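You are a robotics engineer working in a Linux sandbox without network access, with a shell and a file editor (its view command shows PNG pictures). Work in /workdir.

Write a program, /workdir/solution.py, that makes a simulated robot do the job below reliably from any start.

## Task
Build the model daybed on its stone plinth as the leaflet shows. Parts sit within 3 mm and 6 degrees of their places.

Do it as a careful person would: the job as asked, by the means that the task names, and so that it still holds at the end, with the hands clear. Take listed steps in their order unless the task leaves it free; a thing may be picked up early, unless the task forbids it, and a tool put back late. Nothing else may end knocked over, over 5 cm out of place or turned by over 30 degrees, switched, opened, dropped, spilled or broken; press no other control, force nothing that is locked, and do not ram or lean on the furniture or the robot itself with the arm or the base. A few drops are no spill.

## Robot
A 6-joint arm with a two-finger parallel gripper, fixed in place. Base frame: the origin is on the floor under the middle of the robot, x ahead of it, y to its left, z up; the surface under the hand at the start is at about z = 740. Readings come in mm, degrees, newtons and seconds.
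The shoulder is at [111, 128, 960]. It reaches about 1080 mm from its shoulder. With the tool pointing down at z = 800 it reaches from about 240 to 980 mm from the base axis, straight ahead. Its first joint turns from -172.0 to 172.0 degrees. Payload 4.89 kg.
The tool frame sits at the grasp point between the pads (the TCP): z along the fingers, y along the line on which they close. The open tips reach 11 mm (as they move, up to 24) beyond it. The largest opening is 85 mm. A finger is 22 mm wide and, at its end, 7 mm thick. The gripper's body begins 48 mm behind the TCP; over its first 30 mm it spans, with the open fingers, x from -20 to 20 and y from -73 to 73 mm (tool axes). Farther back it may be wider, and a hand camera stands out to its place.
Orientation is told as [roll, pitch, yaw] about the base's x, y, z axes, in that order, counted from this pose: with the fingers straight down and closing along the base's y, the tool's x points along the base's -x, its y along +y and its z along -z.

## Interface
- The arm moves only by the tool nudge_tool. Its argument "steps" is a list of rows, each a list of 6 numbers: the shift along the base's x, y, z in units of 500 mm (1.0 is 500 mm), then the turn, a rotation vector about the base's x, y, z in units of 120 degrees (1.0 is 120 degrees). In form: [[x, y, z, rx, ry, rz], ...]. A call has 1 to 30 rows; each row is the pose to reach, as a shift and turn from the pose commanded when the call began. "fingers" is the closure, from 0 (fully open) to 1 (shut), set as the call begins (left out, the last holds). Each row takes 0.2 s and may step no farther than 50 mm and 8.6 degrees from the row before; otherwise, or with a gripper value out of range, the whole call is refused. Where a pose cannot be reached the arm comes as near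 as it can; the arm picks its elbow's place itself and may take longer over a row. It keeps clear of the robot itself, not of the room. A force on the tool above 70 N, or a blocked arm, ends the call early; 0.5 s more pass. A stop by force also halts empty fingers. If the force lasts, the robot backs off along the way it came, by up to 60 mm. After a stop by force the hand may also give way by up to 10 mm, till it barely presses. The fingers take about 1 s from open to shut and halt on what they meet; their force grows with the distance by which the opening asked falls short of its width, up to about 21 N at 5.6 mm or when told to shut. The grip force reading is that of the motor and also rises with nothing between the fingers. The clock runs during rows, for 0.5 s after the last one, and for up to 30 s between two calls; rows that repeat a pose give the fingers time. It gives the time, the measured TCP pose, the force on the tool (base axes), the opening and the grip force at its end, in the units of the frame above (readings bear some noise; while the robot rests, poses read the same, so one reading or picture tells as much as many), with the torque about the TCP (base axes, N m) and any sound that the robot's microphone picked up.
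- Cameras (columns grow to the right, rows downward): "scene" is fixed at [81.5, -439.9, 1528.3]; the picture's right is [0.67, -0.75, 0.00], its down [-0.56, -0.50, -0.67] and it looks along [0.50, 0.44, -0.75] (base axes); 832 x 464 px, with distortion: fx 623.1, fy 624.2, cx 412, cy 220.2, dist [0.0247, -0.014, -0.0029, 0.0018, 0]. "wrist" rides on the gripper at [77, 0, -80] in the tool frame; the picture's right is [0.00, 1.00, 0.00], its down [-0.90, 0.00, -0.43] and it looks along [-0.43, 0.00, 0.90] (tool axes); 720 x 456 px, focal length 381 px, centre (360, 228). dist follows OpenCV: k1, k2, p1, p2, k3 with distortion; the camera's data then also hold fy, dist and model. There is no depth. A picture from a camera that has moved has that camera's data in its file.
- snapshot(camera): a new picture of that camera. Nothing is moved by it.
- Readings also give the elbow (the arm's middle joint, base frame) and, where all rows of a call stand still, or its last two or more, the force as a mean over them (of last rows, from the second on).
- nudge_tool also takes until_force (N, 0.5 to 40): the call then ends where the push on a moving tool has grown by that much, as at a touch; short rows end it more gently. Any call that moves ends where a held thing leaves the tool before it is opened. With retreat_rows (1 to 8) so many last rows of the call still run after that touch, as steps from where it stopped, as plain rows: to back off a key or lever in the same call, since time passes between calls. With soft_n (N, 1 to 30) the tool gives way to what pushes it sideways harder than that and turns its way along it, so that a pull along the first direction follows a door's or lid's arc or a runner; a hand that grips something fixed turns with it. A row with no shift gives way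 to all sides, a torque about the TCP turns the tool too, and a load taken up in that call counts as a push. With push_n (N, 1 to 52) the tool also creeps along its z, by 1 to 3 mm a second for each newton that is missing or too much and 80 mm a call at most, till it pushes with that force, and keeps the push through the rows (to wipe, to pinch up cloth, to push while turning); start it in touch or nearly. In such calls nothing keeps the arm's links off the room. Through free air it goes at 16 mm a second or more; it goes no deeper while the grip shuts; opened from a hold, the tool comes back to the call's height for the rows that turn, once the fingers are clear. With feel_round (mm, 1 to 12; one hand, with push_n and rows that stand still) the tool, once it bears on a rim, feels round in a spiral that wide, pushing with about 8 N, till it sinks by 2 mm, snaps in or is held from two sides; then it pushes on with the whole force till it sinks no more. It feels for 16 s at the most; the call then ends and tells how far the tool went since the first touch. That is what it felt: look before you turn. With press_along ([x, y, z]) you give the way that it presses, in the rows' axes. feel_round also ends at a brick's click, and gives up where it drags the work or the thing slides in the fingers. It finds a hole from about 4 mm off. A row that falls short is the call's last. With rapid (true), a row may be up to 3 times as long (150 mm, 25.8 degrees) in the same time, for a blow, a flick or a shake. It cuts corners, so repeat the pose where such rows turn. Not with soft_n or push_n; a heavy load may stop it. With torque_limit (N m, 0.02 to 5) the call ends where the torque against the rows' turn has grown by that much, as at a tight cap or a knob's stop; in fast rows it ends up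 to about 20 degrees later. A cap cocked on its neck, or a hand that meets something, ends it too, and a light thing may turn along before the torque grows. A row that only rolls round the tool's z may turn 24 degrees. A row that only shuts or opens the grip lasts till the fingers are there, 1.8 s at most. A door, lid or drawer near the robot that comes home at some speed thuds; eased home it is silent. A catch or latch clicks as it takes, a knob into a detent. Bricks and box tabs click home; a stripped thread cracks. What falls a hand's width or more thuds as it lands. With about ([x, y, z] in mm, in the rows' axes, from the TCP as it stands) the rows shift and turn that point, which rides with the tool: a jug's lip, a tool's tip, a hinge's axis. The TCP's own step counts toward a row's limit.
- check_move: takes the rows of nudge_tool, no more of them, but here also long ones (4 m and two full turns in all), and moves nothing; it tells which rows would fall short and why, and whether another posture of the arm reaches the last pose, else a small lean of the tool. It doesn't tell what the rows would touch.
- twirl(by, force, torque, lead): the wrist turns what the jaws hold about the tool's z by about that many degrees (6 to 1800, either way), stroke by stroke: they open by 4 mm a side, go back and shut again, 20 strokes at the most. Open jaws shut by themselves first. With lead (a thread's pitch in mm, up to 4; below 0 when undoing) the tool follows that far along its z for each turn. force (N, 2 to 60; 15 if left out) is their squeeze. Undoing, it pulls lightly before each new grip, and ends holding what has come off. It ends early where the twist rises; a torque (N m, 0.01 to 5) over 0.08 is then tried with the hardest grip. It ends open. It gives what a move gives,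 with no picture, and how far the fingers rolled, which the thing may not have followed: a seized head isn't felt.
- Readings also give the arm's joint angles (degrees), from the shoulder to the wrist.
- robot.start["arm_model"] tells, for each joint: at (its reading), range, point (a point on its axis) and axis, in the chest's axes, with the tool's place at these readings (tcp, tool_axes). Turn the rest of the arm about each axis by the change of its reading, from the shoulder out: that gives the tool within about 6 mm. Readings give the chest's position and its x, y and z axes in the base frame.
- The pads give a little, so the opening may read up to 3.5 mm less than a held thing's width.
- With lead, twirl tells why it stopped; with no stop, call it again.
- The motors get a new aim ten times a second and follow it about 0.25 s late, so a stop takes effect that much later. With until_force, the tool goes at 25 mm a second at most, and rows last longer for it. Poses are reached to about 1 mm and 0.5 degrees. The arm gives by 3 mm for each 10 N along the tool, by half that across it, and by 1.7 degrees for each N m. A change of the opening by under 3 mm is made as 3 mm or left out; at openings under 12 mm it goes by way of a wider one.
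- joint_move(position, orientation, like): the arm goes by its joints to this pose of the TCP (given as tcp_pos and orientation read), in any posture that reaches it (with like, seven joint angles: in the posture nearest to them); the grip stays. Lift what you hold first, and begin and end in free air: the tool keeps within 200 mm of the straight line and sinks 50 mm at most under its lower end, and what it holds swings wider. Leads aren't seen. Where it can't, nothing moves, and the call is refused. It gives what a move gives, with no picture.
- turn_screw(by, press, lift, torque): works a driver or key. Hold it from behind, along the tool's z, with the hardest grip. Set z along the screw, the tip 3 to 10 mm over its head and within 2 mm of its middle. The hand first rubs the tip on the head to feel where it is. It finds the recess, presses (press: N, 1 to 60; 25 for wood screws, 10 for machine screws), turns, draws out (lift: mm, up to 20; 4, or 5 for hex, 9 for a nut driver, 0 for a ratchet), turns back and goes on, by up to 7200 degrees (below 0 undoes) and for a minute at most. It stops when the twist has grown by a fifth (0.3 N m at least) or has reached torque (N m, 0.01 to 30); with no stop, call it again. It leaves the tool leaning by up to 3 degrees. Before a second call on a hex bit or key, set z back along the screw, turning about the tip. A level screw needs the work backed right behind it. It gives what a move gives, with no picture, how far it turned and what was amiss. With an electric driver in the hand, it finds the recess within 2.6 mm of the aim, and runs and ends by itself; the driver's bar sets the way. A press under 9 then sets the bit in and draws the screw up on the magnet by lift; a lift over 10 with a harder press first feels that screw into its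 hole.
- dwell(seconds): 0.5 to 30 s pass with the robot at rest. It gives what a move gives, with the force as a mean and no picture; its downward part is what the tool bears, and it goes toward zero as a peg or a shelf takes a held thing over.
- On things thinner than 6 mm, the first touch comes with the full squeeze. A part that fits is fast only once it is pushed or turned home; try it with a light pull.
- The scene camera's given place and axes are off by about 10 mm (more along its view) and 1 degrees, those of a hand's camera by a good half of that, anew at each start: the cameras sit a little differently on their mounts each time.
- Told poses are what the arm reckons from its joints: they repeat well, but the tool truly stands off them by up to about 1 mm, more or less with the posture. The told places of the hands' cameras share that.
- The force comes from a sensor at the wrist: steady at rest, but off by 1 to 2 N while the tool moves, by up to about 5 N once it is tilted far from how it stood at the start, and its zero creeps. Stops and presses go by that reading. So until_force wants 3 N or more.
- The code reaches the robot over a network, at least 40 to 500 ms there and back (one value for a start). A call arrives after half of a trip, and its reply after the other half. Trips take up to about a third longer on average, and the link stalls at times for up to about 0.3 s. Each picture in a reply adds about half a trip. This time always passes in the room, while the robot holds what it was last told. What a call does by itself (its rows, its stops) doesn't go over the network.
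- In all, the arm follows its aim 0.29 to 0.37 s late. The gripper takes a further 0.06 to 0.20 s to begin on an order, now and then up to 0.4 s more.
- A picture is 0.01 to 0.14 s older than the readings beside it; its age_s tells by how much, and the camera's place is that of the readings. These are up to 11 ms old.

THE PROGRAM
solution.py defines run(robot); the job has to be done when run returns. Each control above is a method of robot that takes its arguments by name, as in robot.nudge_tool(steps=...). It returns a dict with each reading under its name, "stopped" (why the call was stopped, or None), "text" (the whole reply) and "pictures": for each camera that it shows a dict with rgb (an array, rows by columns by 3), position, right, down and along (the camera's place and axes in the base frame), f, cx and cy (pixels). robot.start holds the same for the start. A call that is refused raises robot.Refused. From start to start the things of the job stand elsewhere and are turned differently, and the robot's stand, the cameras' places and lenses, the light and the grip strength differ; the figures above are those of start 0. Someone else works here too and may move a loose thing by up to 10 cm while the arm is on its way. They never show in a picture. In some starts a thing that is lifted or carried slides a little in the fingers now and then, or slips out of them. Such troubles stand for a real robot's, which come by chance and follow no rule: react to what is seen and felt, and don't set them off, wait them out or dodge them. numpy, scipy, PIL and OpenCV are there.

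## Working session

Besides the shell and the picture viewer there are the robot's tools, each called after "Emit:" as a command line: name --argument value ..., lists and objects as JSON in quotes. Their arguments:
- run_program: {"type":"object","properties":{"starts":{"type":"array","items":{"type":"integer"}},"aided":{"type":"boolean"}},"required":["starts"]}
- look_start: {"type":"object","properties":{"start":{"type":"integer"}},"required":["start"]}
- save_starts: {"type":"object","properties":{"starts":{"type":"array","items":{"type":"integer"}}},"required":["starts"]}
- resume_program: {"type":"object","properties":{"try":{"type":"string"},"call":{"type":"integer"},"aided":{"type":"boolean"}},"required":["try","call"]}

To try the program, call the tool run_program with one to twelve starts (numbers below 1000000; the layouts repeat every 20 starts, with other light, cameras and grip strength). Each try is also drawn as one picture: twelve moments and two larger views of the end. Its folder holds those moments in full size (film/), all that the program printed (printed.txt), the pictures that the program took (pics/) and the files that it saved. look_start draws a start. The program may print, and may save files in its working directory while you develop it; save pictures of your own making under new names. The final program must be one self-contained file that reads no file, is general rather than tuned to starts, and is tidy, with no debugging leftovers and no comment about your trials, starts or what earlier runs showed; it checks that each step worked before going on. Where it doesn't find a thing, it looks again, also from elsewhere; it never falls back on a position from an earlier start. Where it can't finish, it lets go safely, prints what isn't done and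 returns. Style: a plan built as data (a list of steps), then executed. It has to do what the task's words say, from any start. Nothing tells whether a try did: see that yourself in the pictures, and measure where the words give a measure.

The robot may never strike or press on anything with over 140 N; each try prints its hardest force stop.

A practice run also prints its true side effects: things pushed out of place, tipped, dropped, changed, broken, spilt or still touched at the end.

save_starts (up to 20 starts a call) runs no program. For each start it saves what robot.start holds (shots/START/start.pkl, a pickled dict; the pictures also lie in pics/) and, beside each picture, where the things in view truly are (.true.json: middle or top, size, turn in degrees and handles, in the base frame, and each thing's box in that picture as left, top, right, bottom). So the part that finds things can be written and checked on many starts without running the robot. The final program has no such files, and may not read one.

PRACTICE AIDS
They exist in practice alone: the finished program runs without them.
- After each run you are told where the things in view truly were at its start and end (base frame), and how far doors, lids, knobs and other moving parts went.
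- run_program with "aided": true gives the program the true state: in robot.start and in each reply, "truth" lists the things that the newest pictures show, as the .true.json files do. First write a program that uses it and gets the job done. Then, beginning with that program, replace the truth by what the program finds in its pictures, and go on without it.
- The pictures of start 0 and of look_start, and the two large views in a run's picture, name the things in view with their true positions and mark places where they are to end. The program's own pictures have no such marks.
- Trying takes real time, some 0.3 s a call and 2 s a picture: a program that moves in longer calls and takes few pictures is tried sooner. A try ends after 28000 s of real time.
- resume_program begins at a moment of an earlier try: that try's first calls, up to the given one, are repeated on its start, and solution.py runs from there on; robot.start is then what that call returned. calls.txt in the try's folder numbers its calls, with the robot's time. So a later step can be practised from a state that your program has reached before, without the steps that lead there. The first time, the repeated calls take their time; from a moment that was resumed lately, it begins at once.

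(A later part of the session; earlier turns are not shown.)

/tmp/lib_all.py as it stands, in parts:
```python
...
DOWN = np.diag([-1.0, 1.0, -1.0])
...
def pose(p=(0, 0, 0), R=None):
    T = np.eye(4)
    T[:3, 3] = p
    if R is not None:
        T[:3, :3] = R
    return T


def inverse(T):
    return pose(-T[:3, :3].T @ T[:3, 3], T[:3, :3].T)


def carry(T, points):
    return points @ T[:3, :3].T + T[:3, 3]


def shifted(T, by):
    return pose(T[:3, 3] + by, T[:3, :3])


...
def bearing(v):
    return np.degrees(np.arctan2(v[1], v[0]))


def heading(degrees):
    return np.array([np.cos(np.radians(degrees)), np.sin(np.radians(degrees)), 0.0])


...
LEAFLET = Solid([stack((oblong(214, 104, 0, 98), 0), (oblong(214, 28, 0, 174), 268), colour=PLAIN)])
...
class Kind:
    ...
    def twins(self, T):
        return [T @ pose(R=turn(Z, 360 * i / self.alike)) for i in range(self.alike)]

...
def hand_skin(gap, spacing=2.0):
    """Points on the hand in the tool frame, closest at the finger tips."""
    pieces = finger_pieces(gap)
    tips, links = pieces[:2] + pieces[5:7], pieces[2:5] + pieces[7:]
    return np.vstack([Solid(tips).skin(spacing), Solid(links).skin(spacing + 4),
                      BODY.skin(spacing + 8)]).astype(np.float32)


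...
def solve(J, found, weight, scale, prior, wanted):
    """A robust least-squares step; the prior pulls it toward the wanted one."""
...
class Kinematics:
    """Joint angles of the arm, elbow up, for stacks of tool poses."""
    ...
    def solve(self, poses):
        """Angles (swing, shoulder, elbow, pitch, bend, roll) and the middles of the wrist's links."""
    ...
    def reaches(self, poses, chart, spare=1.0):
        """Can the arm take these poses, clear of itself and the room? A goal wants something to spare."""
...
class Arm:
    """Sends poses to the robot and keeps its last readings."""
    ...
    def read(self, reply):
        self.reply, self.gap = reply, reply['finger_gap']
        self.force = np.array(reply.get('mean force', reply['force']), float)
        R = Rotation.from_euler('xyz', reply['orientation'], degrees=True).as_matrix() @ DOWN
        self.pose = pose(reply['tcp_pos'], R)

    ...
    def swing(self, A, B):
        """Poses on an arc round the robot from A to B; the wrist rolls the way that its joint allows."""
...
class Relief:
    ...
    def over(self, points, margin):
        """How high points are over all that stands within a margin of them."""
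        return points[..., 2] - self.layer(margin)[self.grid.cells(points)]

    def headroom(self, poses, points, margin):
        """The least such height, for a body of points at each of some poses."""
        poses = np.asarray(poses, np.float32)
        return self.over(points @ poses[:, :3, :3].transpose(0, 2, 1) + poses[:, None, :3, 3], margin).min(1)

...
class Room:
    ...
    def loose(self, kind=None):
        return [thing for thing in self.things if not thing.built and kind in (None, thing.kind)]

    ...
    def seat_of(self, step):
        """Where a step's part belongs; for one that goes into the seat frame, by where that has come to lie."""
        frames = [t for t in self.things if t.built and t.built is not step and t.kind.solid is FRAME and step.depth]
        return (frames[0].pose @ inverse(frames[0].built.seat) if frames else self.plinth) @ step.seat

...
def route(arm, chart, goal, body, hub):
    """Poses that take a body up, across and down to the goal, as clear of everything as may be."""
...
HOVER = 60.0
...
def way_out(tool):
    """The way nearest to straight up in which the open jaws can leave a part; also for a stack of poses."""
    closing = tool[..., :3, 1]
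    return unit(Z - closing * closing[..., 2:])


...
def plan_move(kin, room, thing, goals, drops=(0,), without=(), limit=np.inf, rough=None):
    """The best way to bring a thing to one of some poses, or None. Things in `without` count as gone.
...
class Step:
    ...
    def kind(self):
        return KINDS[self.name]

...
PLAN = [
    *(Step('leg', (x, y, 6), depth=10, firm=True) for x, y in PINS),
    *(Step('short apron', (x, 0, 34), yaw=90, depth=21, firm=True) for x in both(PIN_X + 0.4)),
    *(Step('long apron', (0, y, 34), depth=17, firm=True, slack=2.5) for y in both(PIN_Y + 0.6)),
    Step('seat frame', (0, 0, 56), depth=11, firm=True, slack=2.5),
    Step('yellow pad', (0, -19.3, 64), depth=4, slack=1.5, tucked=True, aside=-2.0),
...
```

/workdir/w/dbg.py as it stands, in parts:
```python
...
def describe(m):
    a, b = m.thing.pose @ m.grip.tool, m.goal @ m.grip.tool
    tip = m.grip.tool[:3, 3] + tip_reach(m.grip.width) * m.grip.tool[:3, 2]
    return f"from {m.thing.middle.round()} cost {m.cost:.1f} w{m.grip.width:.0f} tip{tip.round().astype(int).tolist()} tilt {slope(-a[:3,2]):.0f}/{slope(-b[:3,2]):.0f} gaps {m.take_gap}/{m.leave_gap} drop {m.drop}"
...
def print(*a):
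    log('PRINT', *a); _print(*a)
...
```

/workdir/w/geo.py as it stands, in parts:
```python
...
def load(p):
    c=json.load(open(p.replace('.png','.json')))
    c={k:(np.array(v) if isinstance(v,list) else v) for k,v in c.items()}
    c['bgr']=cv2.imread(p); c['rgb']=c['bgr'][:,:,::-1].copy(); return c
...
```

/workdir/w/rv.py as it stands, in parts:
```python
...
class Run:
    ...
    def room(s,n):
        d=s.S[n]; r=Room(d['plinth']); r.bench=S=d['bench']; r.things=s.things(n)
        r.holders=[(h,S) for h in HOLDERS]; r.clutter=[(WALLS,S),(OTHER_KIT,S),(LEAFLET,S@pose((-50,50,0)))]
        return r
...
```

```bash
cd /workdir && cat > w/t30.py <<'E'
exec(open('/workdir/w/dev.py').read())
import glob
for f in sorted(glob.glob('/workdir/shots/*/start.pkl'), key=lambda s:int(s.split('/')[-2])):
    s=pickle.load(open(f,'rb'))
    kin=Kinematics(s)
    R = Rotation.from_euler('xyz', s['orientation'], degrees=True).as_matrix() @ DOWN
    T=pose(s['tcp_pos'],R)
    q,links,out=kin.solve(T[None])
    print(f.split('/')[-2], np.array(s['tcp_pos']), np.array(s['orientation']), 'q',q[0].round(), 'true', np.array(s['joint angles']).round(), 'base',kin.base.round(), 'out',out.round())
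print(s['arm_model'])
E
python3 w/t30.py
```

```text
0 [ 639.4  -84.4 1081. ] [0.  0.  0.1] q [-22.  11.  87.  98.  90. -22.] true [-22.  11.   0.  87.  98.  90. -22.] base [ 60.   0. 960.] out [470.]
1 [ 579.8  140.3 1024.8] [0. 0. 0.] q [  1.   6. 101. 107.  90.   1.] true [  1.   6.   0. 101. 107.  90.   1.] base [ 60.   0. 960.] out [421.]
2 [ 374.4  406.4 1051.8] [0. 0. 0.] q [ 37.   2. 101. 103.  90.  37.] true [ 37.   2.   0. 101. 103.  90.  37.] base [ 60.   0. 960.] out [396.]
3 [302.1 308.5 991.3] [0. 0. 0.] q [ 32. -13. 124. 111.  90.  32.] true [ 32. -13.   0. 124. 111.  90.  32.] base [ 60.  -0. 960.] out [269.]
4 [ 545.9  126.3 1039.9] [0. 0. 0.] q [ -1.   1. 104. 105.  90.  -1.] true [ -1.   1.   0. 104. 105.  90.  -1.] base [ 60.   0. 960.] out [384.]
5 [ 562.7 -280.8 1024.4] [0. 0. 0.] q [-43.  11.  95. 106.  90. -43.] true [-43.  11.   0.  95. 106.  90. -43.] base [ 60.   0. 960.] out [460.]
6 [ 457.3 -258.   996.4] [0. 0. 0.] q [-49.  -1. 113. 112.  90. -49.] true [-49.  -1.   0. 113. 112.  90. -49.] base [ 60.  -0. 960.] out [354.]
7 [ 462.1 -292.3 1086.1] [0. 0. 0.] q [-52.  -1. 100.  98.  90. -52.] true [-52.  -1.   0. 100.  98.  90. -52.] base [ 60.  -0. 960.] out [379.]
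8 [ 534.2 -312.1 1064.3] [0. 0. 0.] q [-47.   9.  92. 101.  90. -47.] true [-47.   9.   0.  92. 101.  90. -47.] base [ 60.   0. 960.] out [452.]
9 [ 576.5   92.7 1010.9] [0. 0. 0.] q [ -5.   5. 104. 109.  90.  -5.] true [ -5.   5.   0. 104. 109.  90.  -5.] base [ 60.  -0. 960.] out [407.]
10 [502.5 248.2 991.5] [ 0.  -0.1 -0.1] q [ 14.   4. 109. 113.  90.  14.] true [ 14.   4.   0. 109. 113.  90.  14.] base [ 60.   0. 960.] out [389.]
11 [ 558.7   47.6 1043. ] [ 0.   0.  -0.1] q [-10.   1. 104. 105.  90. -10.] true [-10.   0.   0. 104. 105.  90. -10.] base [ 60.   0. 960.] out [383.]
12 [ 534.4  264.2 1070.5] [ 0.  -0.1  0. ] q [ 15.   5.  95. 100.  90.  15.] true [ 15.   5.   0.  95. 100.  90.  15.] base [ 60.  -0. 960.] out [426.]
13 [  23.6 -632.1 1030.6] [ 0.   0.  -0.1] q [-106.   19.   84.  103.   90. -105.] true [-106.   19.    0.   84.  103.   90. -105.] base [ 60.   0. 960.] out [519.]
14 [ 521.3  205.9 1050. ] [0. 0. 0.] q [  9.   1. 103. 104.  90.   9.] true [  9.   1.   0. 103. 104.  90.   9.] base [ 60.  -0. 960.] out [387.]
15 [ 559.2 -142.1 1049.6] [0. 0. 0.] q [-31.   3. 101. 104.  90. -31.] true [-31.   3.   0. 101. 104.  90. -31.] base [ 60.   0. 960.] out [402.]
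16 [ 504.3 -154.4 1060.9] [0. 0. 0.] q [-36.  -4. 106. 102.  90. -36.] true [-36.  -4.   0. 106. 102.  90. -36.] base [ 60.  -0. 960.] out [351.]
17 [ 391.8 -454.  1020.9] [0. 0. 0.] q [-68.  10.  98. 107.  90. -68.] true [-68.  10.   0.  98. 107.  90. -68.] base [ 60.  -0. 960.] out [446.]
18 [ 208.5 -546.2 1049.6] [0. 0. 0.] q [-88.   9.  94. 103.  90. -88.] true [-88.   9.   0.  94. 103.  90. -88.] base [ 60.   0. 960.] out [450.]
19 [ 465.1 -239.9 1052.1] [0. 0. 0.] q [-47.  -4. 107. 103.  90. -47.] true [-47.  -4.   0. 107. 103.  90. -47.] base [ 60.   0. 960.] out [351.]
127 [ -12.1 -531.1 1030.4] [0. 0. 0.] q [-112.    6.  101.  106.   90. -112.] true [-112.    6.    0.  101.  106.   90. -112.] base [ 60.   0. 960.] out [419.]
131 [ 511.6 -332.7 1012.7] [0. 0. 0.] q [-50.  10.  99. 108.  90. -50.] true [-50.  10.   0.  99. 108.  90. -50.] base [ 60.  -0. 960.] out [445.]
{'at': [-50.21, 9.87, 0.0, 98.57, 108.42, 90.0, -50.2], 'range': [[-170.0, 170.0], [-95.0, 112.0], [0.0, 0.0], [2.0, 164.0], [-66.0, 273.0], [-170.0, 170.0], [-175.0, 175.0]], 'point': [[60.0, 0.0, 0.0], [166.0, 88.3, 0.0], [166.0, 88.3, 0.0], [112.0, -51.5, 418.7], [350.0, -337.3, 294.7], [447.6, -256.0, 294.7], [511.5, -332.8, 194.6]], 'axis': [[0.0, 0.0, 1.0], [0.7684, 0.6399, 0.0], [0.0, 0.0, 0.0], [0.7684, 0.6399, 0.0], [-0.7684, -0.6399, 0.0], [-0.6399, 0.7684, 0.0005], [-0.0004, 0.0004, -1.0]], 'slides': [False, False, False, False, False, False, False], 'tcp': [511.5, -332.7, 52.6], 'tool_axes': [[-1.0, 0.0003, 0.0004], [0.0003, 1.0, 0.0004], [-0.0004, 0.0004, -1.0]]}
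```

View /workdir/runs/033_start127/pics/000_scene.png

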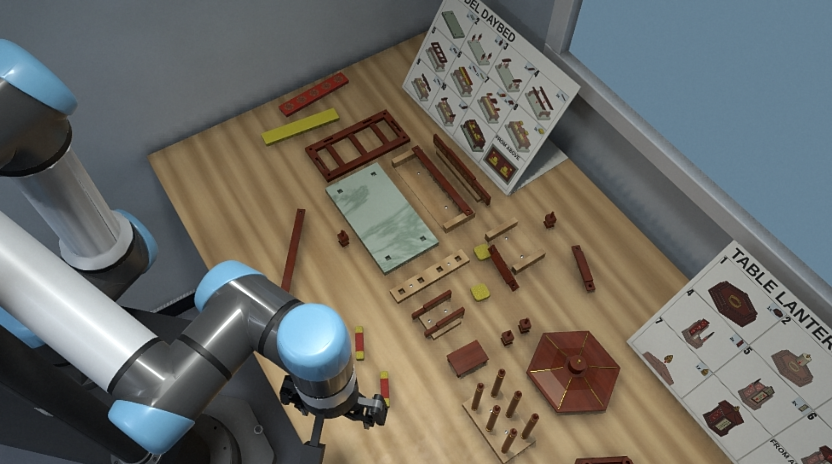

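```bash
cd /workdir && sed -n 60,120p w/dev.py; cat w/t28.py | head -40; cat src/h_grip.py
```

```text
        else: D[t]=d
    return D,cam
def loadsurvey(st,run='0*'):
    D,cam=loadlog(f'{run}_start{st}')
    V=D['over'][1:]+D['cal']
    P=spot_plinth(V[0])[0]
    P,e=calibrate(cam,V,P,(20,14,10,8,4,3,2,2)); D['P']=P; D['err']=e
    for v in D['survey']+D['over']: v.mask_hand()
    return D,cam
def mosaic(views,S,xr,yr,z,k=2):
    gx,gy=np.meshgrid(np.arange(xr[0],xr[1],1/k),np.arange(yr[1],yr[0],-1/k))
    pts=carry(S,np.c_[gx.ravel(),gy.ravel(),0*gx.ravel()+z]); best=np.full(len(pts),1e9); out=np.zeros((len(pts),3),np.uint8)
    for v in views:
        uv,d=v.project(pts); ok=v.shows(uv)&(d>20); c=np.linalg.norm(pts[:,:2]-v.place[:2,3],axis=1); m=ok&(c<best); best[m]=c[m]
        u=uv.reshape(*gx.shape,2).astype(np.float32)
        out[m]=cv2.remap(np.ascontiguousarray(v.rgb[:,:,::-1]),u[...,0],u[...,1],cv2.INTER_CUBIC).reshape(-1,3)[m]
    im=gam(out.reshape(*gx.shape,3),.8).copy()
    for a in np.arange(np.ceil(xr[0]/50)*50,xr[1],50):
        cv2.putText(im,'%d'%a,(int((a-xr[0])*k)-12,im.shape[0]-3),0,.4,(255,255,255))
        for b in np.arange(np.ceil(yr[0]/50)*50,yr[1],50):
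            cv2.circle(im,(int(round((a-xr[0])*k)),int(round((yr[1]-b)*k))),2,(255,0,0),-1); cv2.putText(im,'%d'%b,(0,int((yr[1]-b)*k)+4),0,.4,(255,255,255))
    return im
def truth_of(st):
    return json.load(open(f'/workdir/shots/{st%20}/pics/000_scene.true.json'))['things']
def report(kind,T,score,tr):
    m=carry(T,kind.solid.middle); c=[t for t in tr if kind.name.split()[-1] in t['name'] and kind.name.split()[0] in t['name']]
    t=min(c,key=lambda t:np.linalg.norm(m-t['centre'])) if c else None
    s=f"{kind.name:12s} {m.round(1)} yaw {bearing(T[:3,0]):7.1f} tilt {slope(T[:3,2]):5.1f} score {score:.2f}"
    if t and np.linalg.norm(m-t['centre'])<30: s+=f"  err {(m-t['centre']).round(1)} yaw {t['yaw']} tilt {t['tilt']}"
    return s
import sys; sys.argv=sys.argv[:1]
exec(open('/workdir/w/mc.py').read().split("if __name__=='__main__':\n    RS")[0])
exec("def describe"+open('/workdir/w/dbg.py').read().split("def describe")[1].split("_read,")[0])
log=lambda *a:print(*a)
RS=rooms()
for seed in (20189,20164):
    L,mode,step,th,b=case(RS,seed,[]); room=b.room
    print(seed,L,step.name,step.place,th.middle,len(room.loose(step.kind)))
    for i in range(5):
        todo=[s for s in room.open_steps(PLAN) if s.kind is step.kind]
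        if not todo: break
        b.mount(todo[0]); print('   ->',th.middle,th.pose[2,:3],bearing(th.pose[:3,2]))
# ---------------------------------------------------------------- choosing a grip

HOVER = 60.0
STEEPEST = 62.0


@dataclass(eq=False)
class Grip:
    """The tool's pose in the frame of the part that it holds. In an `edgy` grip the part may swing round."""
    tool: np.ndarray
    width: float
    cost: float
    edgy: bool = False

    def holds(self, gap):
        return gap > 4 if self.edgy else abs(gap + 0.5 - self.width) < 3


@dataclass
class Move:
    """A thing, the grip to take it by and the pose to leave it in; it is let go `drop` above that."""
    cost: float
    thing: Thing
    grip: Grip
    goal: np.ndarray
    take_gap: float
    leave_gap: float
    drop: float


@functools.cache
def grips_of(kind, rough):
    """The grips, rough or not, in which the pads get a fair hold of a part."""
    solid, grips = kind.solid, []
    centre = solid.skin(3.0).mean(0)
    for pinch in [pinch for pinch in kind.pinches if pinch.rough == rough]:
        axes = turn(X, pinch.roll).T
        closing, (other, up) = axes[pinch.axis], np.delete(axes, pinch.axis, axis=0)
        width = np.ptp(pinch.faces)
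        pads = np.array([(x, y, tip_reach(width) - z) for y in both(width / 2 - 1.3)
                         for x in np.arange(-10, 11, 2.0) for z in np.arange(0.5, 30)])
        behind_tips = pads[:, 2] < tip_reach(width) - 2
        fingers = Solid(finger_pieces(round(width + 3))).skin(2.5)
        for lean, side in itertools.product(range(-180, 180, 10), (0, 180)):
            R = turn(closing, lean) @ np.array([np.cross(up, closing), closing, -up]).T @ turn(Z, side)
            for spot, height in itertools.product(pinch.spots, pinch.heights):
                tool = pose(np.mean(pinch.faces) * closing + spot * other + height * up - tip_reach(width) * R[:, 2], R)
                touching = solid.distance(carry(tool, pads)) < 0
                area, deep = (part.reshape(2, -1).sum(1).min() for part in (touching, touching & behind_tips))
                if area >= 7 and deep >= 2 and solid.distance(carry(tool, fingers)).min() > 0.8:
                    lever = np.linalg.norm(np.cross(carry(tool, pads[touching]).mean(0) - centre, closing))
                    facing = 0.004 * spot * (other @ R[:, 0])
                    grips.append(Grip(tool, width, pinch.cost + 12 / area + lever / 100 - facing))
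    return grips


def edgy_grips(thing, relief):
    """Grips on whatever edges a part offers as it lies, where friction will hold them."""
    solid, grips = thing.kind.solid, []
    points = carry(thing.pose, np.vstack([solid.skin(2.0), solid.edge_samples()[0]]))
    yaws = bearing(thing.pose[:3, :3] @ solid.lengthwise) + np.arange(0, 360, 45 if solid.radius < 45 else 90)
    for yaw, lean, roll in itertools.product(yaws, mirrored(0, 20, 40), mirrored(0, 10, 20, 35)):
        R = upright(np.zeros(3), yaw, lean)[:3, :3] @ turn(X, roll)
        local = points @ R
        for x in np.arange(local[:, 0].min(), local[:, 0].max(), 9):
            strip = local[np.abs(local[:, 0] - x) < 11]
            for tip in strip[:, 2].min() + np.arange(4, min(np.ptp(strip[:, 2]) + 4, 36), 1.5):
                held = strip[strip[:, 2] < tip]
                low, high = held[:, 1].min(), held[:, 1].max()
                tips = np.array([(x + dx, y, tip) for dx in both(11) for y in (low - 7, low, high, high + 7)])
                if relief.over(tips @ R.T, 0).min() < 1 or high - low > 76:
                    break
                inner = held[(held[:, 2] < tip - 1.5) & (np.abs(held[:, 0] - x) < 9.5)]
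                a, b = (inner[np.abs(inner[:, 1] - side) < 0.4][:, ::2] for side in (low, high))
                if len(a) and len(b) and high - low > 5:
                    askew = np.degrees(np.arctan2(np.linalg.norm(a[:, None] - b, axis=2).min(), high - low))
                    tool = pose(R @ (x, (low + high) / 2, tip - tip_reach(high - low)), R)
                    bite = tip - max(a[:, 1].min(), b[:, 1].min())
                    cost = askew / 15 + abs(x - local[:, 0].mean()) / 30 + 2 / bite
                    grips += [Grip(inverse(thing.pose) @ tool, high - low, cost, True)] * int(askew < 28)
    return grips


def way_out(tool):
    """The way nearest to straight up in which the open jaws can leave a part; also for a stack of poses."""
    closing = tool[..., :3, 1]
    return unit(Z - closing * closing[..., 2:])


def reach_cost(kin, chart, tools, fine=False):
    """The cost of having the tool at these poses and over them; infinite where the arm can't.

    Upright tools with level jaws cost least. For `fine` work the camera has to look down from above.
    """
    tilt = np.degrees(np.arccos(np.clip(-tools[:, 2, 2], -1, 1)))
    allowed = (tilt < 36) & (tools[:, 2, 0] > -0.35) if fine else tilt < STEEPEST
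    for rise in (0, HOVER + 15):
        lifted = tools.copy()
        lifted[:, :3, 3] += rise * way_out(tools)
        allowed &= kin.reaches(lifted, chart)
    q = kin.solve(lifted)[0]
    cost = ((tilt / 35) ** 2 + tilt / 50 + np.abs(tools[:, 2, 1])
            + ramp(-q[:, 2], -35, -12) + 0.4 * ramp(np.abs(q[:, 5]), 120, 169))
    return np.where(allowed, cost, np.inf)


def jaw_room(relief, solid, T, grip, spares):
    """The cheapest opening at which the hand can come down on a part or leave it: (cost, opening)."""
    tool = T @ grip.tool
    way = way_out(tool)
    passed = [shifted(tool, rise * way) for rise in ((0,) if way[2] > 0.995 else (0, 12, 30, HOVER))]
    shut = relief.tightness(tool, hand_skin(round(grip.width)))
    best = np.inf, None
    for spare, cost in spares:
        gap = min(round(grip.width + spare), 85)
        if shut + cost < best[0]:
            cost += max(shut, *(relief.tightness(P, hand_skin(gap)) for P in passed))
            hand = carry(grip.tool, hand_skin(gap, 4.0))
            hand = hand[np.linalg.norm(hand - solid.middle, axis=1) < solid.radius + 45]
            if cost < best[0] and all(solid.distance(hand + rise * way @ T[:3, :3]).min() > 0.8
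                                      for rise in (0, 6, 14, 26, 40)):
                best = cost, gap
    return best


TAKING, LEAVING = ((18, 0), (12, 0.15), (7, 0.5)), ((12, 0), (6, 0.2))


def plan_move(kin, room, thing, goals, drops=(0,), without=(), limit=np.inf, rough=None):
    """The best way to bring a thing to one of some poses, or None. Things in `without` count as gone.

    If it need not be done finely, the `rough` grips that may be used as well are given.
    """
    solid, grips = thing.kind.solid, grips_of(thing.kind, False) + (rough or [])
    tools, chart = np.array([grip.tool for grip in grips]), room.chart(thing, *without)
    costs = reach_cost(kin, chart, thing.pose @ tools) + [grip.cost for grip in grips]
    usable = np.flatnonzero(np.isfinite(costs))
    if not len(usable) or not len(goals):
        return None
    costs = costs[usable, None] + np.array([reach_cost(kin, chart, goal @ tools[usable], rough is None)
                                            for goal in goals]).T

    @functools.cache
    def relief(x, y):
        return room.close_up(np.array([x, y]), thing, *without)

    @functools.cache
    def taking(grip):
        return jaw_room(relief(*thing.middle[:2]), solid, thing.pose, grip, TAKING)

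    best = None
    for index in np.argsort(costs, axis=None):
        row, column = np.unravel_index(index, costs.shape)
        grip, goal = grips[usable[row]], goals[column]
        if costs[row, column] >= limit:
            break
        take_cost, take_gap = taking(grip)
        for drop in drops:
            cost = costs[row, column] + take_cost + 0.4 * drop
            if cost < limit:
                there = relief(*np.round(carry(goal, solid.middle)[:2], -1))
                leave_cost, leave_gap = jaw_room(there, solid, shifted(goal, drop * Z), grip, LEAVING)
                if cost + leave_cost < limit:
                    limit = cost + leave_cost
                    best = Move(limit, thing, grip, goal, take_gap, leave_gap, drop)
    return best


def plan_parking(kin, room, thing, without=()):
    """A way to put a thing on a perch or a free spot, if may be so that it can be got further from there."""
    kind = thing.kind
    step = thing.built or next(step for step in room.open_steps(PLAN) if step.kind is kind)
    seats, gone = kind.twins(room.seat_of(step)), [thing, *without, *filter(room.on_plinth, room.loose())]
    others = [solid for solid in room.solids(thing, *without) if solid[0] not in HOLDERS]
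    drops, rough = (0, 5, 10, 15) if kind.perches else (0,), grips_of(kind, True)
    better = [T for T, rest in (room.bench @ np.array(perch) for perch in kind.perches)
              if not near_by(kind.solid, T, others, 10)
              and plan_move(kin, room, Thing(kind, rest), seats, step.drops, gone)]
    move, fallback = plan_move(kin, room, thing, better, drops, without, rough=rough), None
    if move:
        return move
    for R in kind.parks:
        stage = goals = room.free_places(thing, R)
        while move := plan_move(kin, room, thing, goals, drops, without, rough=rough):
            parked, fallback = Thing(kind, move.goal), fallback or move
            if (plan_move(kin, room, parked, seats, step.drops, gone)
                    or plan_move(kin, room, parked, better, drops, gone, rough=rough)):
                return move
            goals = [T for T in goals if apart(T, move.goal)[1] > 1]
        better += stage
    return fallback


def plan_rescue(kin, room, thing, without=()):
    """A way to take a thing anyhow and lay it on a free spot, tipped so that it falls toward its best side.

    Not for a firmly seated one: pulled askew it would jam, and lift the model.
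    """
    kind, R = thing.kind, thing.pose[:3, :3]
    if thing.built and thing.built.firm:
        return None
    grips = grips_of(kind, True) + edgy_grips(thing, room.close_up(thing.middle, thing, *without))
    best = max((kind.parks[0][2] * (s, s, 1) for s in (-1, 1)), key=lambda up: up @ R[2])
    axis = unit(np.cross(best, R[2]) + 0.02 * kind.solid.lengthwise)
    wrong = np.degrees(np.arccos(np.clip(best @ R[2], -1, 1)))
    for angle in sorted({min(wrong, most) for most in (100, 58, 35, 0)}, reverse=True):
        goals = room.free_places(thing, R @ turn(axis, angle), 3)
        if move := plan_move(kin, room, thing, goals, (0, 5, 10), without, rough=grips):
            return move
    return None


def plan_shove(kin, room, thing):
    """Tool poses between which the open finger tips push a flat thing sideways into the clear."""
    solid, relief, chart = thing.kind.solid, room.close_up(thing.middle, thing), room.chart(thing)
    hand, best = hand_skin(70), (np.inf, None)
    if solid.high[2] > 16 or slope(thing.pose[:3, 2]) > 5:
        return None
    for side, lean, camera, length in itertools.product((-1, 1), (0, 15, 25, 35, 45), (0, 180), (20, 30, 45)):
        way = unit(side * thing.pose[:3, 1] * (1, 1, 0))
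        R = turn(np.cross(Z, way), lean) @ turn(Z, bearing(way) + camera) @ DOWN
        points = hand @ R.T
        points[:, 2] += (height := 2.5 - points[:, 2].min())
        front = (points[points[:, 2] < solid.high[2]] @ way).max()
        start = pose(thing.middle * (1, 1, 0) + (TABLE + height) * Z - (solid.high[1] + front + 3) * way, R)
        swept = [shifted(start, way * (length + 3) * t) for t in (0, 0.5, 1)]
        there = shifted(thing.pose, length * way)
        cost = (reach_cost(kin, chart, np.array(swept)).max() + max(relief.tightness(T, hand) for T in swept)
                + relief.tightness(shifted(there, 2 * Z), solid.skin(4.0)))
        if cost < np.inf:
            cost += min(grip.cost + jaw_room(relief, solid, there, grip, TAKING)[0]
                        for grip in grips_of(thing.kind, False) if grip.tool[2, 2] < -0.999)
            if cost - length / 200 < best[0]:
                best = cost - length / 200, (swept[0], swept[-1], there)
    return best[1]
```

```bash
cd /workdir && cat w/mc.py; cat w/rv.py | head -50
```

```text
# mc.py seed minutes [kinds]: drops with perfect eyes and hands through the real Builder.mount
import sys; A=sys.argv[1:]; sys.argv=sys.argv[:1]
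exec(open('/workdir/w/rv.py').read().split("if __name__")[0])
exec("def settle"+open('/workdir/w/t18.py').read().split("def settle")[1].split("def scene")[0])
from types import SimpleNamespace as NS
log=lambda *a:None; describe=lambda m:''
_print=print
def rooms():
    out={}
    for d in sorted(glob.glob('/workdir/runs/*/state.pkl')):
        name=d.split('/')[-2]
        if int(name[:3])<20: continue
        R=Run(name); ns=[n for n in R.S if len(R.S[n]['things'])==len(PLAN) and R.S[n]['bench'] is not None and all(b is None for _,_,b in R.S[n]['things'])]
        if ns: out[int(name.split('start')[1])%20]=(R,ns[0])
    return out
class MH:
    def __init__(s,b,rng): s.b,s.rng,s.move,s.trace=b,rng,None,[]
    def take(s,m): s.m=m; m.thing.built=None
    def put_in(s,step): s.m.thing.pose,s.m.thing.built=s.m.goal,step; s.trace.append('M%.0f'%s.m.cost)
    def shove(s,th,a,b,there): th.pose=there; s.trace.append('shove')
    def set_down(s,goal,gap):
        m,room=s.m,s.b.room; th=m.thing; k=th.kind; th.pose=m.goal; tag='e' if m.grip.edgy else 'p'
        for T,rest in (room.bench@np.array(p) for p in k.perches):
            if np.allclose(T,m.goal): th.pose=rest; tag='L'; break
        else:
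            if k.name=='long apron' and abs(slope(m.goal[:3,2])-119)<3: th.pose=resting(k.solid,turn(Z,bearing(m.goal[:3,0]))@turn(X,71*np.sign(m.goal[2,1])),th.middle)
            elif m.grip.edgy or not any(np.allclose(m.goal[2,:3],R[2],atol=1e-3) for R in k.parks): th.pose=settle(k,room.close_up(th.middle,th),th.middle,m.goal[:3,:3],s.rng)
        s.trace.append(f'{tag}:{k.name.split()[0][:5]}{slope(th.pose[:3,2]):.0f}')
def case(RS,seed,names):
    rng=np.random.default_rng(seed); L=list(RS)[rng.integers(len(RS))]; R,n=RS[L]; room=R.room(n)
    room.clutter[2]=(LEAFLET,room.bench@pose((0,40,0)))
    tr=truth_of(L)[0]
    if abs(wrapped(bearing(room.plinth[:3,0])-tr['yaw']))>90: room.plinth=room.plinth@pose(R=turn(Z,180))
    kin=Kinematics(pickle.load(open(f'/workdir/shots/{L}/start.pkl','rb')))
    steps=[s for s in PLAN if not names or s.name in names]; step=steps[rng.integers(len(steps))]; k=step.kind
    for s in PLAN[:PLAN.index(step)]:
        ts=room.loose(s.kind); t=ts[rng.integers(len(ts))]; t.pose,t.built=room.plinth@s.seat,s
    ts=room.loose(k); th=ts[rng.integers(len(ts))]; mode=rng.choice(['lift','lift','way','way','model'])
    goal=(room.plinth@step.seat)[:3,3]
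    if mode=='lift': p=th.middle+rng.normal(size=3)*18; yaw=bearing(th.pose[:3,0])+rng.normal()*12
    elif mode=='way': t=rng.uniform(0.1,0.9); p=th.middle*(1-t)+t*goal+rng.normal(size=3)*25; yaw=rng.uniform(0,360)
    else: p=goal+rng.normal(size=3)*20; yaw=bearing((room.plinth@step.seat)[:3,0])+rng.normal()*20
    sd=80 if k.rail or 'apron' in k.name or k.name in('leg','low table') else 12
    Rr=turn(Z,yaw)@turn(Y if k.name=='leg' else X,rng.normal()*sd)
    th.pose=settle(k,room.close_up(p,th),p,Rr,rng)
    b=Builder.__new__(Builder); b.room,b.cleared=room,set(); b.arm=NS(kin=kin,robot=NS(Refused=KeyboardInterrupt))
    b.eyes=NS(hunt=lambda k:None,look_again=lambda *a:None); b.hands=MH(b,rng); b.inspect=lambda t:None
    return L,mode,step,th,b
if __name__=='__main__':
    RS=rooms(); t00=time.time(); seed=int(A[0])
    while time.time()-t00<60*float(A[1]):
        seed+=1; L,mode,step,th,b=case(RS,seed,A[2:]); room=b.room; P=th.pose; t0=time.time(); ok=False
        F=room.plinth if room.on_plinth(th) else room.bench; loc=inverse(F)@P; where='plinth' if F is room.plinth else 'bench'
        try:
            for i in range(14):
                todo=[s for s in room.open_steps(PLAN) if s.kind is step.kind]
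                if not todo: ok=True; break
                b.mount(todo[0])
        except Trouble as e: b.hands.trace.append('TROUBLE')
        print('ok  ' if ok else 'FAIL',seed,'L',L,step.name,mode,where,carry(loc,th.kind.solid.middle).round(),'yaw',round(bearing(loc[:3,0])),'up',P[2,:3].round(1),' '.join(b.hands.trace),'%.0fs'%(time.time()-t0),flush=True)
exec(open('/workdir/w/dev.py').read())
class Run:
    def __init__(s,name):
        s.dir='/workdir/runs/'+name; s.S={}
        f=open(s.dir+'/state.pkl','rb')
        while True:
            try: d=pickle.load(f); s.S[d['n']]=d
            except Exception: break
        s.pics=sorted(glob.glob(s.dir+'/pics/*_wrist.png'),key=lambda p:int(os.path.basename(p).split('_')[0]))
        s.cam=Camera(s.S[1]['tint']); s.cam.seat=s.S[max(s.S)]['seat']
    def view(s,n):
        d=s.S[n]; off=len(s.pics)-len(s.S)
        return mkview(dict(told=d['told'],gap=d['gap'],rgb=cv2.imread(s.pics[n-1+max(off,0)])[:,:,::-1].copy()),s.cam)
    def things(s,n): return [Thing(KINDS[k],T,None if b is None else PLAN[b]) for k,T,b in s.S[n]['things']]
    def room(s,n):
        d=s.S[n]; r=Room(d['plinth']); r.bench=S=d['bench']; r.things=s.things(n)
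        r.holders=[(h,S) for h in HOLDERS]; r.clutter=[(WALLS,S),(OTHER_KIT,S),(LEAFLET,S@pose((-50,50,0)))]
        return r
    def img(s,n,draw=True,crop=None,k=1):
        v=s.view(n); d=s.S[n]; im=cv2.resize(gam(v.rgb[:,:,::-1]),None,fx=k,fy=k,interpolation=cv2.INTER_CUBIC)
        items=[t.placed for t in s.things(n)]+([(PLINTH,d['plinth'])] if d['plinth'] is not None else [])
        if d['held']:
            nm,H=d['held'][:2]; T=v.tool@H
            c=[i for i,t in enumerate(s.things(n)) if t.kind.name==nm and not t.built]
            items=[(KINDS[nm].solid,T)]+[it for i,it in enumerate(items) if not(i in c and np.linalg.norm(it[1][:3,3]-T[:3,3])<30)]
        for i,it in enumerate(items if draw else []):
            e=seen_edges(*it,v,[o for o in items if o is not it],4/k)
            if e is not None:
                for p in e.uv: cv2.circle(im,tuple(int(round(((a+.5)*k-.5)*16)) for a in p),12,(255,255,0) if d['held'] and i==0 else (0,255,0),-1,cv2.LINE_AA,4)
        if crop: im=im[crop[1]*k:crop[3]*k,crop[0]*k:crop[2]*k].copy()
        cv2.putText(im,'#%d'%n,(3,14),0,.5,(255,255,255))
        return im
if __name__=='__main__':
    import argparse
    a=argparse.ArgumentParser(); a.add_argument('run'); a.add_argument('n',type=int,nargs='+'); a.add_argument('-c',type=int,nargs=4); a.add_argument('-k',type=int,default=1); a.add_argument('-w',type=int,default=2); a.add_argument('-p',action='store_true')
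    a=a.parse_args(); R=Run(a.run)
    montage([R.img(n,not a.p,a.c,a.k) for n in a.n],a.w)
```

```bash
cd /workdir && cat > w/t31.py <<'E'
import sys; sys.argv=sys.argv[:1]
exec(open('/workdir/w/rv.py').read().split("if __name__")[0])
exec("def describe"+open('/workdir/w/dbg.py').read().split("def describe")[1].split("_read,")[0])
R=Run('033_start131'); n=max(R.S); room=R.room(n)
room.clutter[2]=(LEAFLET,room.bench@pose((0,40,0)))
st=pickle.load(open('/workdir/shots/131/start.pkl','rb'))
arm=Arm.__new__(Arm); arm.kin=Kinematics(st); arm.aim=arm.pose=R.S[n]['pose']
chart=room.chart()
def show(T):
    q,l,o=arm.kin.solve(T[None]); print(T[:3,3].round(),q[0].round(1),o.round(),chart.over(l,60).round(),[bool(arm.kin.reaches(T[None],chart,s)[0]) for s in (0,1)])
show(arm.aim)
step=[s for s in PLAN if s.name=='red pad'][0]; th=room.loose(step.kind)[0]
m=plan_move(arm.kin,room,th,step.kind.twins(room.seat_of(step)),step.drops); print(describe(m))
goal=shifted(th.pose@m.grip.tool,HOVER*way_out(th.pose@m.grip.tool)); show(goal)
body=np.vstack([hand_skin(g,6.0) for g in (85,55)]).astype(np.float32)
hub=520*heading(bearing(room.plinth[:3,3]))
p=route(arm,chart,goal,body,hub); print(p and len(p))
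for T in arm.swing(shifted(arm.aim,40*Z),shifted(goal,40*Z)): show(T)
E
python3 w/t31.py
```

```text
[ 596.   14. 1004.] [-13.7   3.9 108.8 119.2  88.3 -14.7] [391.] [[428. 477. 469.]] [True, True]
from [668. 428. 746.] cost 3.0 w37 tip[30, 0, 8] tilt 0/0 gaps 55/49 drop 5.8
[698. 428. 831.] [ 23.8  46.5  70.8 117.3  90.   24.6] [657.] [[321. 321. 333.]] [True, True]
None
[ 614.   42. 1029.] [-10.2   5.4 102.9 114.5  88.8 -11.1] [412.] [[454. 452. 495.]] [True, True]
[ 630.   70. 1015.] [ -6.8   8.9 101.  115.5  89.2  -7.5] [434.] [[440. 438. 482.]] [True, True]
[ 644.  101. 1001.] [ -3.4  12.3  98.9 116.4  89.6  -4. ] [456.] [[434. 425. 417.]] [True, True]
[657. 133. 986.] [ -0.2  15.8  96.6 116.9  89.9  -0.6] [478.] [[420. 464. 404.]] [True, True]
[669. 166. 972.] [  3.   19.3  94.  117.2  90.1   2.7] [500.] [[457. 466. 390.]] [True, True]
[679. 200. 957.] [  6.2  22.7  91.2 117.3  90.3   6. ] [523.] [[459. 453. 377.]] [True, True]
[687. 236. 943.] [  9.2  26.2  88.1 117.1  90.4   9.2] [545.] [[445. 440. 372.]] [True, True]
[693. 272. 928.] [ 12.2  29.7  84.8 116.7  90.4  12.4] [567.] [[430. 426. 359.]] [True, True]
[697. 310. 914.] [ 15.2  33.2  81.3 116.1  90.4  15.5] [590.] [[416. 413. 397.]] [True, True]
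[700. 349. 899.] [ 18.1  36.8  77.4 115.3  90.3  18.6] [612.] [[390. 400. 400.]] [True, True]
[700. 388. 885.] [ 21.   40.4  73.3 114.2  90.2  21.6] [634.] [[375. 374. 386.]] [True, True]
[698. 428. 871.] [ 23.8  44.1  68.9 112.9  90.   24.6] [657.] [[361. 361. 373.]] [True, True]
```

```bash
cd /workdir && cat >> w/t31.py <<'E'
for g in (85,55):
    for m_ in (0,16): print(g,m_,chart.headroom([goal,shifted(goal,40*Z),shifted(goal,-HOVER*Z)],hand_skin(g,6.0),m_))
print(carry(inverse(room.bench),goal[:3,3]), goal[:3,:3].round(2))
E
python3 w/t31.py | tail -8; cat src/b_solid.py | sed -n 75,139p; grep -n "WALLS\|BENCH\|def hand_skin" -A6 src/c_parts.py | head -80
```

```text
[698. 428. 871.] [ 23.8  44.1  68.9 112.9  90.   24.6] [657.] [[361. 361. 373.]] [True, True]
85 0 [-1376.23 -1336.23 -1436.23]
85 16 [-1415.41 -1375.41 -1475.41]
55 0 [ 70.39 110.39  10.39]
55 16 [-1385.87 -1345.87 -1445.87]
[-395.49 -254.74   90.61] [[-1.    0.01  0.  ]
 [ 0.01  1.   -0.  ]
 [-0.   -0.   -1.  ]]
        self.made = {}

    def distance(self, points):
        """Signed distance from the solid; short of the true one off its corners."""
        heights = self.normals @ points.T.astype(np.float32) - self.offsets[:, None]
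        ends = [*self.starts[1:], len(heights)]
        return np.min([heights[a:b].max(0) for a, b in zip(self.starts, ends)], axis=0)

    def hits(self, points, eye, through=False):
        """For each piece and point: does the piece lie between the point and the eye?"""
        height = self.normals @ points.T.astype(np.float32)
        room = self.offsets[:, None] - (0.0 if through else 0.08) - height
        rate = (self.normals @ eye.astype(np.float32))[:, None] - height
        t = room / np.where(np.abs(rate) < 1e-6, 1e-6, rate)
        inward = rate < -1e-6
        entry, leave = np.where(inward, t, -np.inf), np.where(inward, np.inf, t)
        ends = [*self.starts[1:], len(t)]
        entry = np.array([entry[a:b].max(0) for a, b in zip(self.starts, ends)])
        leave = np.array([leave[a:b].min(0) for a, b in zip(self.starts, ends)])
        return (entry < leave) & (entry < 1) & (through | (leave > 0.002))

    def edge_samples(self):
        """Points on the true edges, their directions, and which are rounded or rims."""
        if 'edges' not in self.made:
            rows = [(p, unit(b - a), soft, False) for piece in self.pieces
                    for a, b, soft in piece.edges for p in along(a, b, self.spacing) if p[2] > self.sunk]
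            points, tangents = (np.array([r[i] for r in rows]) for i in (0, 1))
            u = unit(np.cross(tangents, (0.31, 0.57, 0.76)))
            v = np.cross(tangents, u)
            ring = [self.distance(points + 0.3 * (np.cos(a) * u + np.sin(a) * v)) < 0
                    for a in np.arange(72) * np.pi / 36 + 0.013]
            filled = np.sum(ring, axis=0)
            _, first = np.unique(np.round(points / (0.6 * self.spacing)), axis=0, return_index=True)
            rows = [rows[i] for i in sorted(first) if filled[i] < 66 and abs(filled[i] - 36) > 1]
            rows += [(p, unit(b - a), False, True) for loop in self.rims
                     for a, b in zip(loop, np.roll(loop, 1, axis=0))
                     for p in along(a, b, min(self.spacing, 1.5))]
            self.made['edges'] = tuple(np.array(column) for column in zip(*rows))
        return self.made['edges']

    def skin(self, spacing):
        """Points spread over the surface."""
        if spacing not in self.made:
            points = []
            for piece in self.pieces:
                for a, b, c in piece.triangles:
                    longest = max(np.linalg.norm(e) for e in (b - a, c - a, c - b))
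                    n = int(2 * longest / spacing) + 1
                    i, j = np.nonzero(np.add.outer(np.arange(n + 1), np.arange(n + 1)) <= n)
                    points.append(a + np.outer(i / n, b - a) + np.outer(j / n, c - a))
            points = np.vstack(points)
            points = points[self.distance(points) > -0.5]
            points = points[np.argsort(-np.linalg.norm(points - self.middle, axis=1))]
            _, first = np.unique(np.floor(points / spacing + 0.37), axis=0, return_index=True)
            self.made[spacing] = points[first]
        return self.made[spacing]


def resting(solid, R, place, z=TABLE):
    """The pose of a solid so turned, with its middle over a place and its lowest point at a height."""
    corners = solid.corners @ R.T
    middle = (corners.min(0) + corners.max(0)) / 2
    return pose((place[0] - middle[0], place[1] - middle[1], z - corners[:, 2].min()), R)


83:WALLS = Solid([box((-700, -467), (-1200, 500), (0, 1500), colour=PLAIN),
84-               box((-700, 1500), (255, 500), (0, 1500), colour=PLAIN)])
85:BENCH = rim([(-455, -600), (600, -600), (600, 240), (-455, 240)], 0)
86-# A leaflet leans on its stand; it is told from the middle of its lower edge.
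87-LEAFLET = Solid([stack((oblong(214, 104, 0, 98), 0), (oblong(214, 28, 0, 174), 268), colour=PLAIN)])
88-
89-
90-@dataclass(eq=False)
91-class Pinch:
```

```bash
cd /workdir && grep -n "STEP\|PRINT\|park" runs/033_start134/log.txt | cut -c1-170 | sed -n 9,60p; cat w/lg.sh
```

```text
189: 381.7 #087 STEP seat frame (0 0 56) from [644. 258. 746.] cost 0.2 w14 tip[0, 0, 2] tilt 0/0 gaps 32/26 drop 0.0
209: 414.4 #094 STEP yellow pad (0 -19.30 64) from [661. 374. 746.] cost 0.4 w37 tip[-30, 0, 6] tilt 0/0 gaps 55/49 drop 0.0
225: 451.7 #099 STEP red pad (0 18.60 64) None
229: 478.4 #103 STEP red pad (0 18.60 64) from [615. 394. 746.] cost 2.8 w37 tip[-30, 0, 8] tilt 0/0 gaps 55/49 drop 5.8
268: 529.1 #116 STEP bolster (-86 0 76) from [ 473. -339.  747.] cost 0.1 w16 tip[0, 0, 3] tilt 0/0 gaps 34/28 drop 0.0
279: 555.6 #121 STEP bolster (86 0 76) from [ 701. -233.  747.] cost 0.1 w16 tip[0, 0, 3] tilt 0/0 gaps 34/28 drop 0.0
297: 591.1 #130 STEP bolster (86 0 76) from [633. -33. 827.] cost 0.1 w16 tip[0, 0, 3] tilt 0/0 gaps 34/28 drop 0.0
315: 626.5 #139 STEP bolster (86 0 76) from [633. -33. 827.] cost 0.1 w16 tip[0, 0, 3] tilt 0/0 gaps 34/28 drop 0.0
333: 663.5 #148 STEP bolster (86 0 76) from [634. -33. 827.] cost 0.1 w16 tip[0, 0, 3] tilt 0/0 gaps 34/28 drop 0.0
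352: 698.4 #157 STEP bolster (86 0 76) from [633. -33. 827.] cost 0.1 w16 tip[0, 0, 3] tilt 0/0 gaps 34/28 drop 0.0
370: 734.3 #166 STEP bolster (86 0 76) from [633. -33. 827.] cost 0.1 w16 tip[0, 0, 3] tilt 0/0 gaps 34/28 drop 0.0
381: 757.3 #171 STEP low table (0 0 76) from [ 633. -343.  752.] cost 0.3 w46 tip[0, 0, 16] tilt 0/0 gaps 64/58 drop 0.0
395: 782.0 #176 STEP cushion (-50 0 76) from [ 422. -204.  747.] cost 0.1 w36 tip[0, 0, 3] tilt 0/0 gaps 54/48 drop 0.0
406: 807.4 #181 STEP cushion (50 0 76) from [ 773. -341.  747.] cost 0.1 w36 tip[0, 0, 3] tilt 0/0 gaps 54/48 drop 0.0
429: 844.7 #190 STEP bolster (86 0 76) from [631. -34. 828.] cost 0.7 w70 tip[0, 0, 3] tilt 0/0 gaps 85/82 drop 0.0
451: 890.6 #198 STEP bolster (86 0 76) from [634. -32. 827.] cost 0.7 w70 tip[0, 0, 3] tilt 0/0 gaps 85/82 drop 0.0
474: 938.3 #207 STEP bolster (86 0 76) from [631. -33. 827.] cost 0.7 w70 tip[0, 0, 3] tilt 0/0 gaps 85/82 drop 0.0
495: 980.7 #215 STEP bolster (86 0 76) from [634. -35. 827.] cost 0.7 w70 tip[0, 0, 3] tilt 0/0 gaps 85/82 drop 0.0
518:1018.2 #224 STEP bolster (86 0 76) from [632. -33. 827.] cost 0.7 w70 tip[0, 0, 3] tilt 0/0 gaps 85/82 drop 0.0
520:1027.2 #225 PRINT Trying again: the bolster lies a little differently
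521:1027.2 #225 STEP bolster (86 0 76) from [632. -33. 827.] cost 0.7 w70 tip[0, 0, 3] tilt 0/0 gaps 85/82 drop 0.0
523:1033.7 #226 PRINT Trying again: the bolster lies a little differently
524:1033.7 #226 STEP bolster (86 0 76) from [633. -33. 827.] cost 0.7 w70 tip[0, 0, 3] tilt 0/0 gaps 85/82 drop 0.0
526:1040.2 #227 PRINT Trying again: the bolster lies a little differently
527:1040.2 #227 STEP bolster (86 0 76) from [632. -33. 827.] cost 0.7 w70 tip[0, 0, 3] tilt 0/0 gaps 85/82 drop 0.0
548:1084.6 #235 STEP bolster (86 0 76) from [634. -33. 827.] cost 0.7 w70 tip[0, 0, 3] tilt 0/0 gaps 85/82 drop 0.0
571:1126.3 #244 STEP bolster (86 0 76) from [633. -32. 827.] cost 0.7 w70 tip[0, 0, 3] tilt 0/0 gaps 85/82 drop 0.0
594:1169.8 #253 STEP bolster (86 0 76) from [633. -34. 827.] cost 0.7 w70 tip[0, 0, 3] tilt 0/0 gaps 85/82 drop 0.0
617:1209.7 #262 STEP bolster (86 0 76) from [633. -33. 827.] cost 0.7 w70 tip[0, 0, 3] tilt 0/0 gaps 85/82 drop 0.0
640:1251.0 #271 STEP bolster (86 0 76) from [632. -32. 827.] cost 0.9 w70 tip[0, 0, 3] tilt 6/0 gaps 85/82 drop 0.0
663:1294.9 #280 STEP bolster (86 0 76) from [633. -33. 827.] cost 0.7 w70 tip[0, 0, 3] tilt 0/0 gaps 85/82 drop 0.0
686:1335.1 #289 STEP bolster (86 0 76) from [633. -33. 827.] cost 0.7 w70 tip[0, 0, 3] tilt 0/0 gaps 85/82 drop 0.0
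709:1376.9 #298 STEP bolster (86 0 76) from [633. -33. 827.] cost 0.7 w70 tip[0, 0, 3] tilt 0/0 gaps 85/82 drop 0.0
720:1408.8 #303 STEP cushion (50 0 76) from [631.   3. 826.] cost 0.1 w36 tip[0, 0, 3] tilt 0/0 gaps 54/48 drop 0.0
743:1438.6 #312 STEP cushion (50 0 76) from [636.   3. 825.] cost 0.1 w36 tip[0, 0, 3] tilt 0/0 gaps 54/48 drop 0.0
765:1476.0 #321 STEP cushion (50 0 76) from [630.   3. 825.] cost 0.1 w36 tip[0, 0, 3] tilt 0/0 gaps 54/48 drop 0.0
787:1515.6 #330 STEP cushion (50 0 76) from [637.   3. 824.] cost 0.1 w36 tip[0, 0, 3] tilt 0/0 gaps 54/48 drop 0.0
809:1550.2 #339 STEP cushion (50 0 76) from [630.   3. 825.] cost 0.1 w36 tip[0, 0, 3] tilt 0/0 gaps 54/48 drop 0.0
811:1563.1 #340 PRINT Trying again: the cushion lies a little differently
812:1563.1 #340 STEP cushion (50 0 76) from [629.   4. 825.] cost 0.1 w36 tip[0, 0, 3] tilt 0/0 gaps 54/48 drop 0.0
835:1604.0 #349 STEP cushion (50 0 76) from [632.   4. 825.] cost 0.1 w36 tip[0, 0, 3] tilt 0/0 gaps 54/48 drop 0.0
837:1618.1 #350 PRINT Trying again: the cushion lies a little differently
838:1618.1 #350 STEP cushion (50 0 76) from [631.   5. 825.] cost 0.1 w36 tip[0, 0, 3] tilt 0/0 gaps 54/48 drop 0.0
860:1648.2 #359 STEP cushion (50 0 76) from [637.   2. 824.] cost 0.1 w36 tip[0, 0, 3] tilt 0/0 gaps 54/48 drop 0.0
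882:1692.0 #368 STEP cushion (50 0 76) from [630.   4. 825.] cost 0.1 w36 tip[0, 0, 3] tilt 0/0 gaps 54/48 drop 0.0
884:1704.5 #369 PRINT Trying again: the cushion lies a little differently
885:1704.5 #369 STEP cushion (50 0 76) from [629.   5. 825.] cost 0.1 w36 tip[0, 0, 3] tilt 0/0 gaps 54/48 drop 0.0
907:1744.7 #378 STEP cushion (50 0 76) from [630.   5. 825.] cost 0.1 w36 tip[0, 0, 3] tilt 0/0 gaps 54/48 drop 0.0
909:1758.0 #379 PRINT Trying again: the cushion lies a little differently
910:1758.0 #379 STEP cushion (50 0 76) from [630.   5. 825.] cost 0.1 w36 tip[0, 0, 3] tilt 0/0 gaps 54/48 drop 0.0
932:1796.0 #388 STEP cushion (50 0 76) from [637.   1. 824.] cost 0.1 w36 tip[0, 0, 3] tilt 0/0 gaps 54/48 drop 0.0
954:1840.9 #397 STEP cushion (50 0 76) from [630.   5. 825.] cost 0.1 w36 tip[0, 0, 3] tilt 0/0 gaps 54/48 drop 0.0
#!/bin/sh
# lg.sh run from to pattern
awk -v a=${2:-0} -v b=${3:-99999} '$1>=a && $1<=b' runs/$1/log.txt | grep -v 'changed by as much' | grep -E "${4:-.}" | sed 's/  */ /g; s/\[ /[/g; s/^ //' | cut -c1-${5:-140}
```

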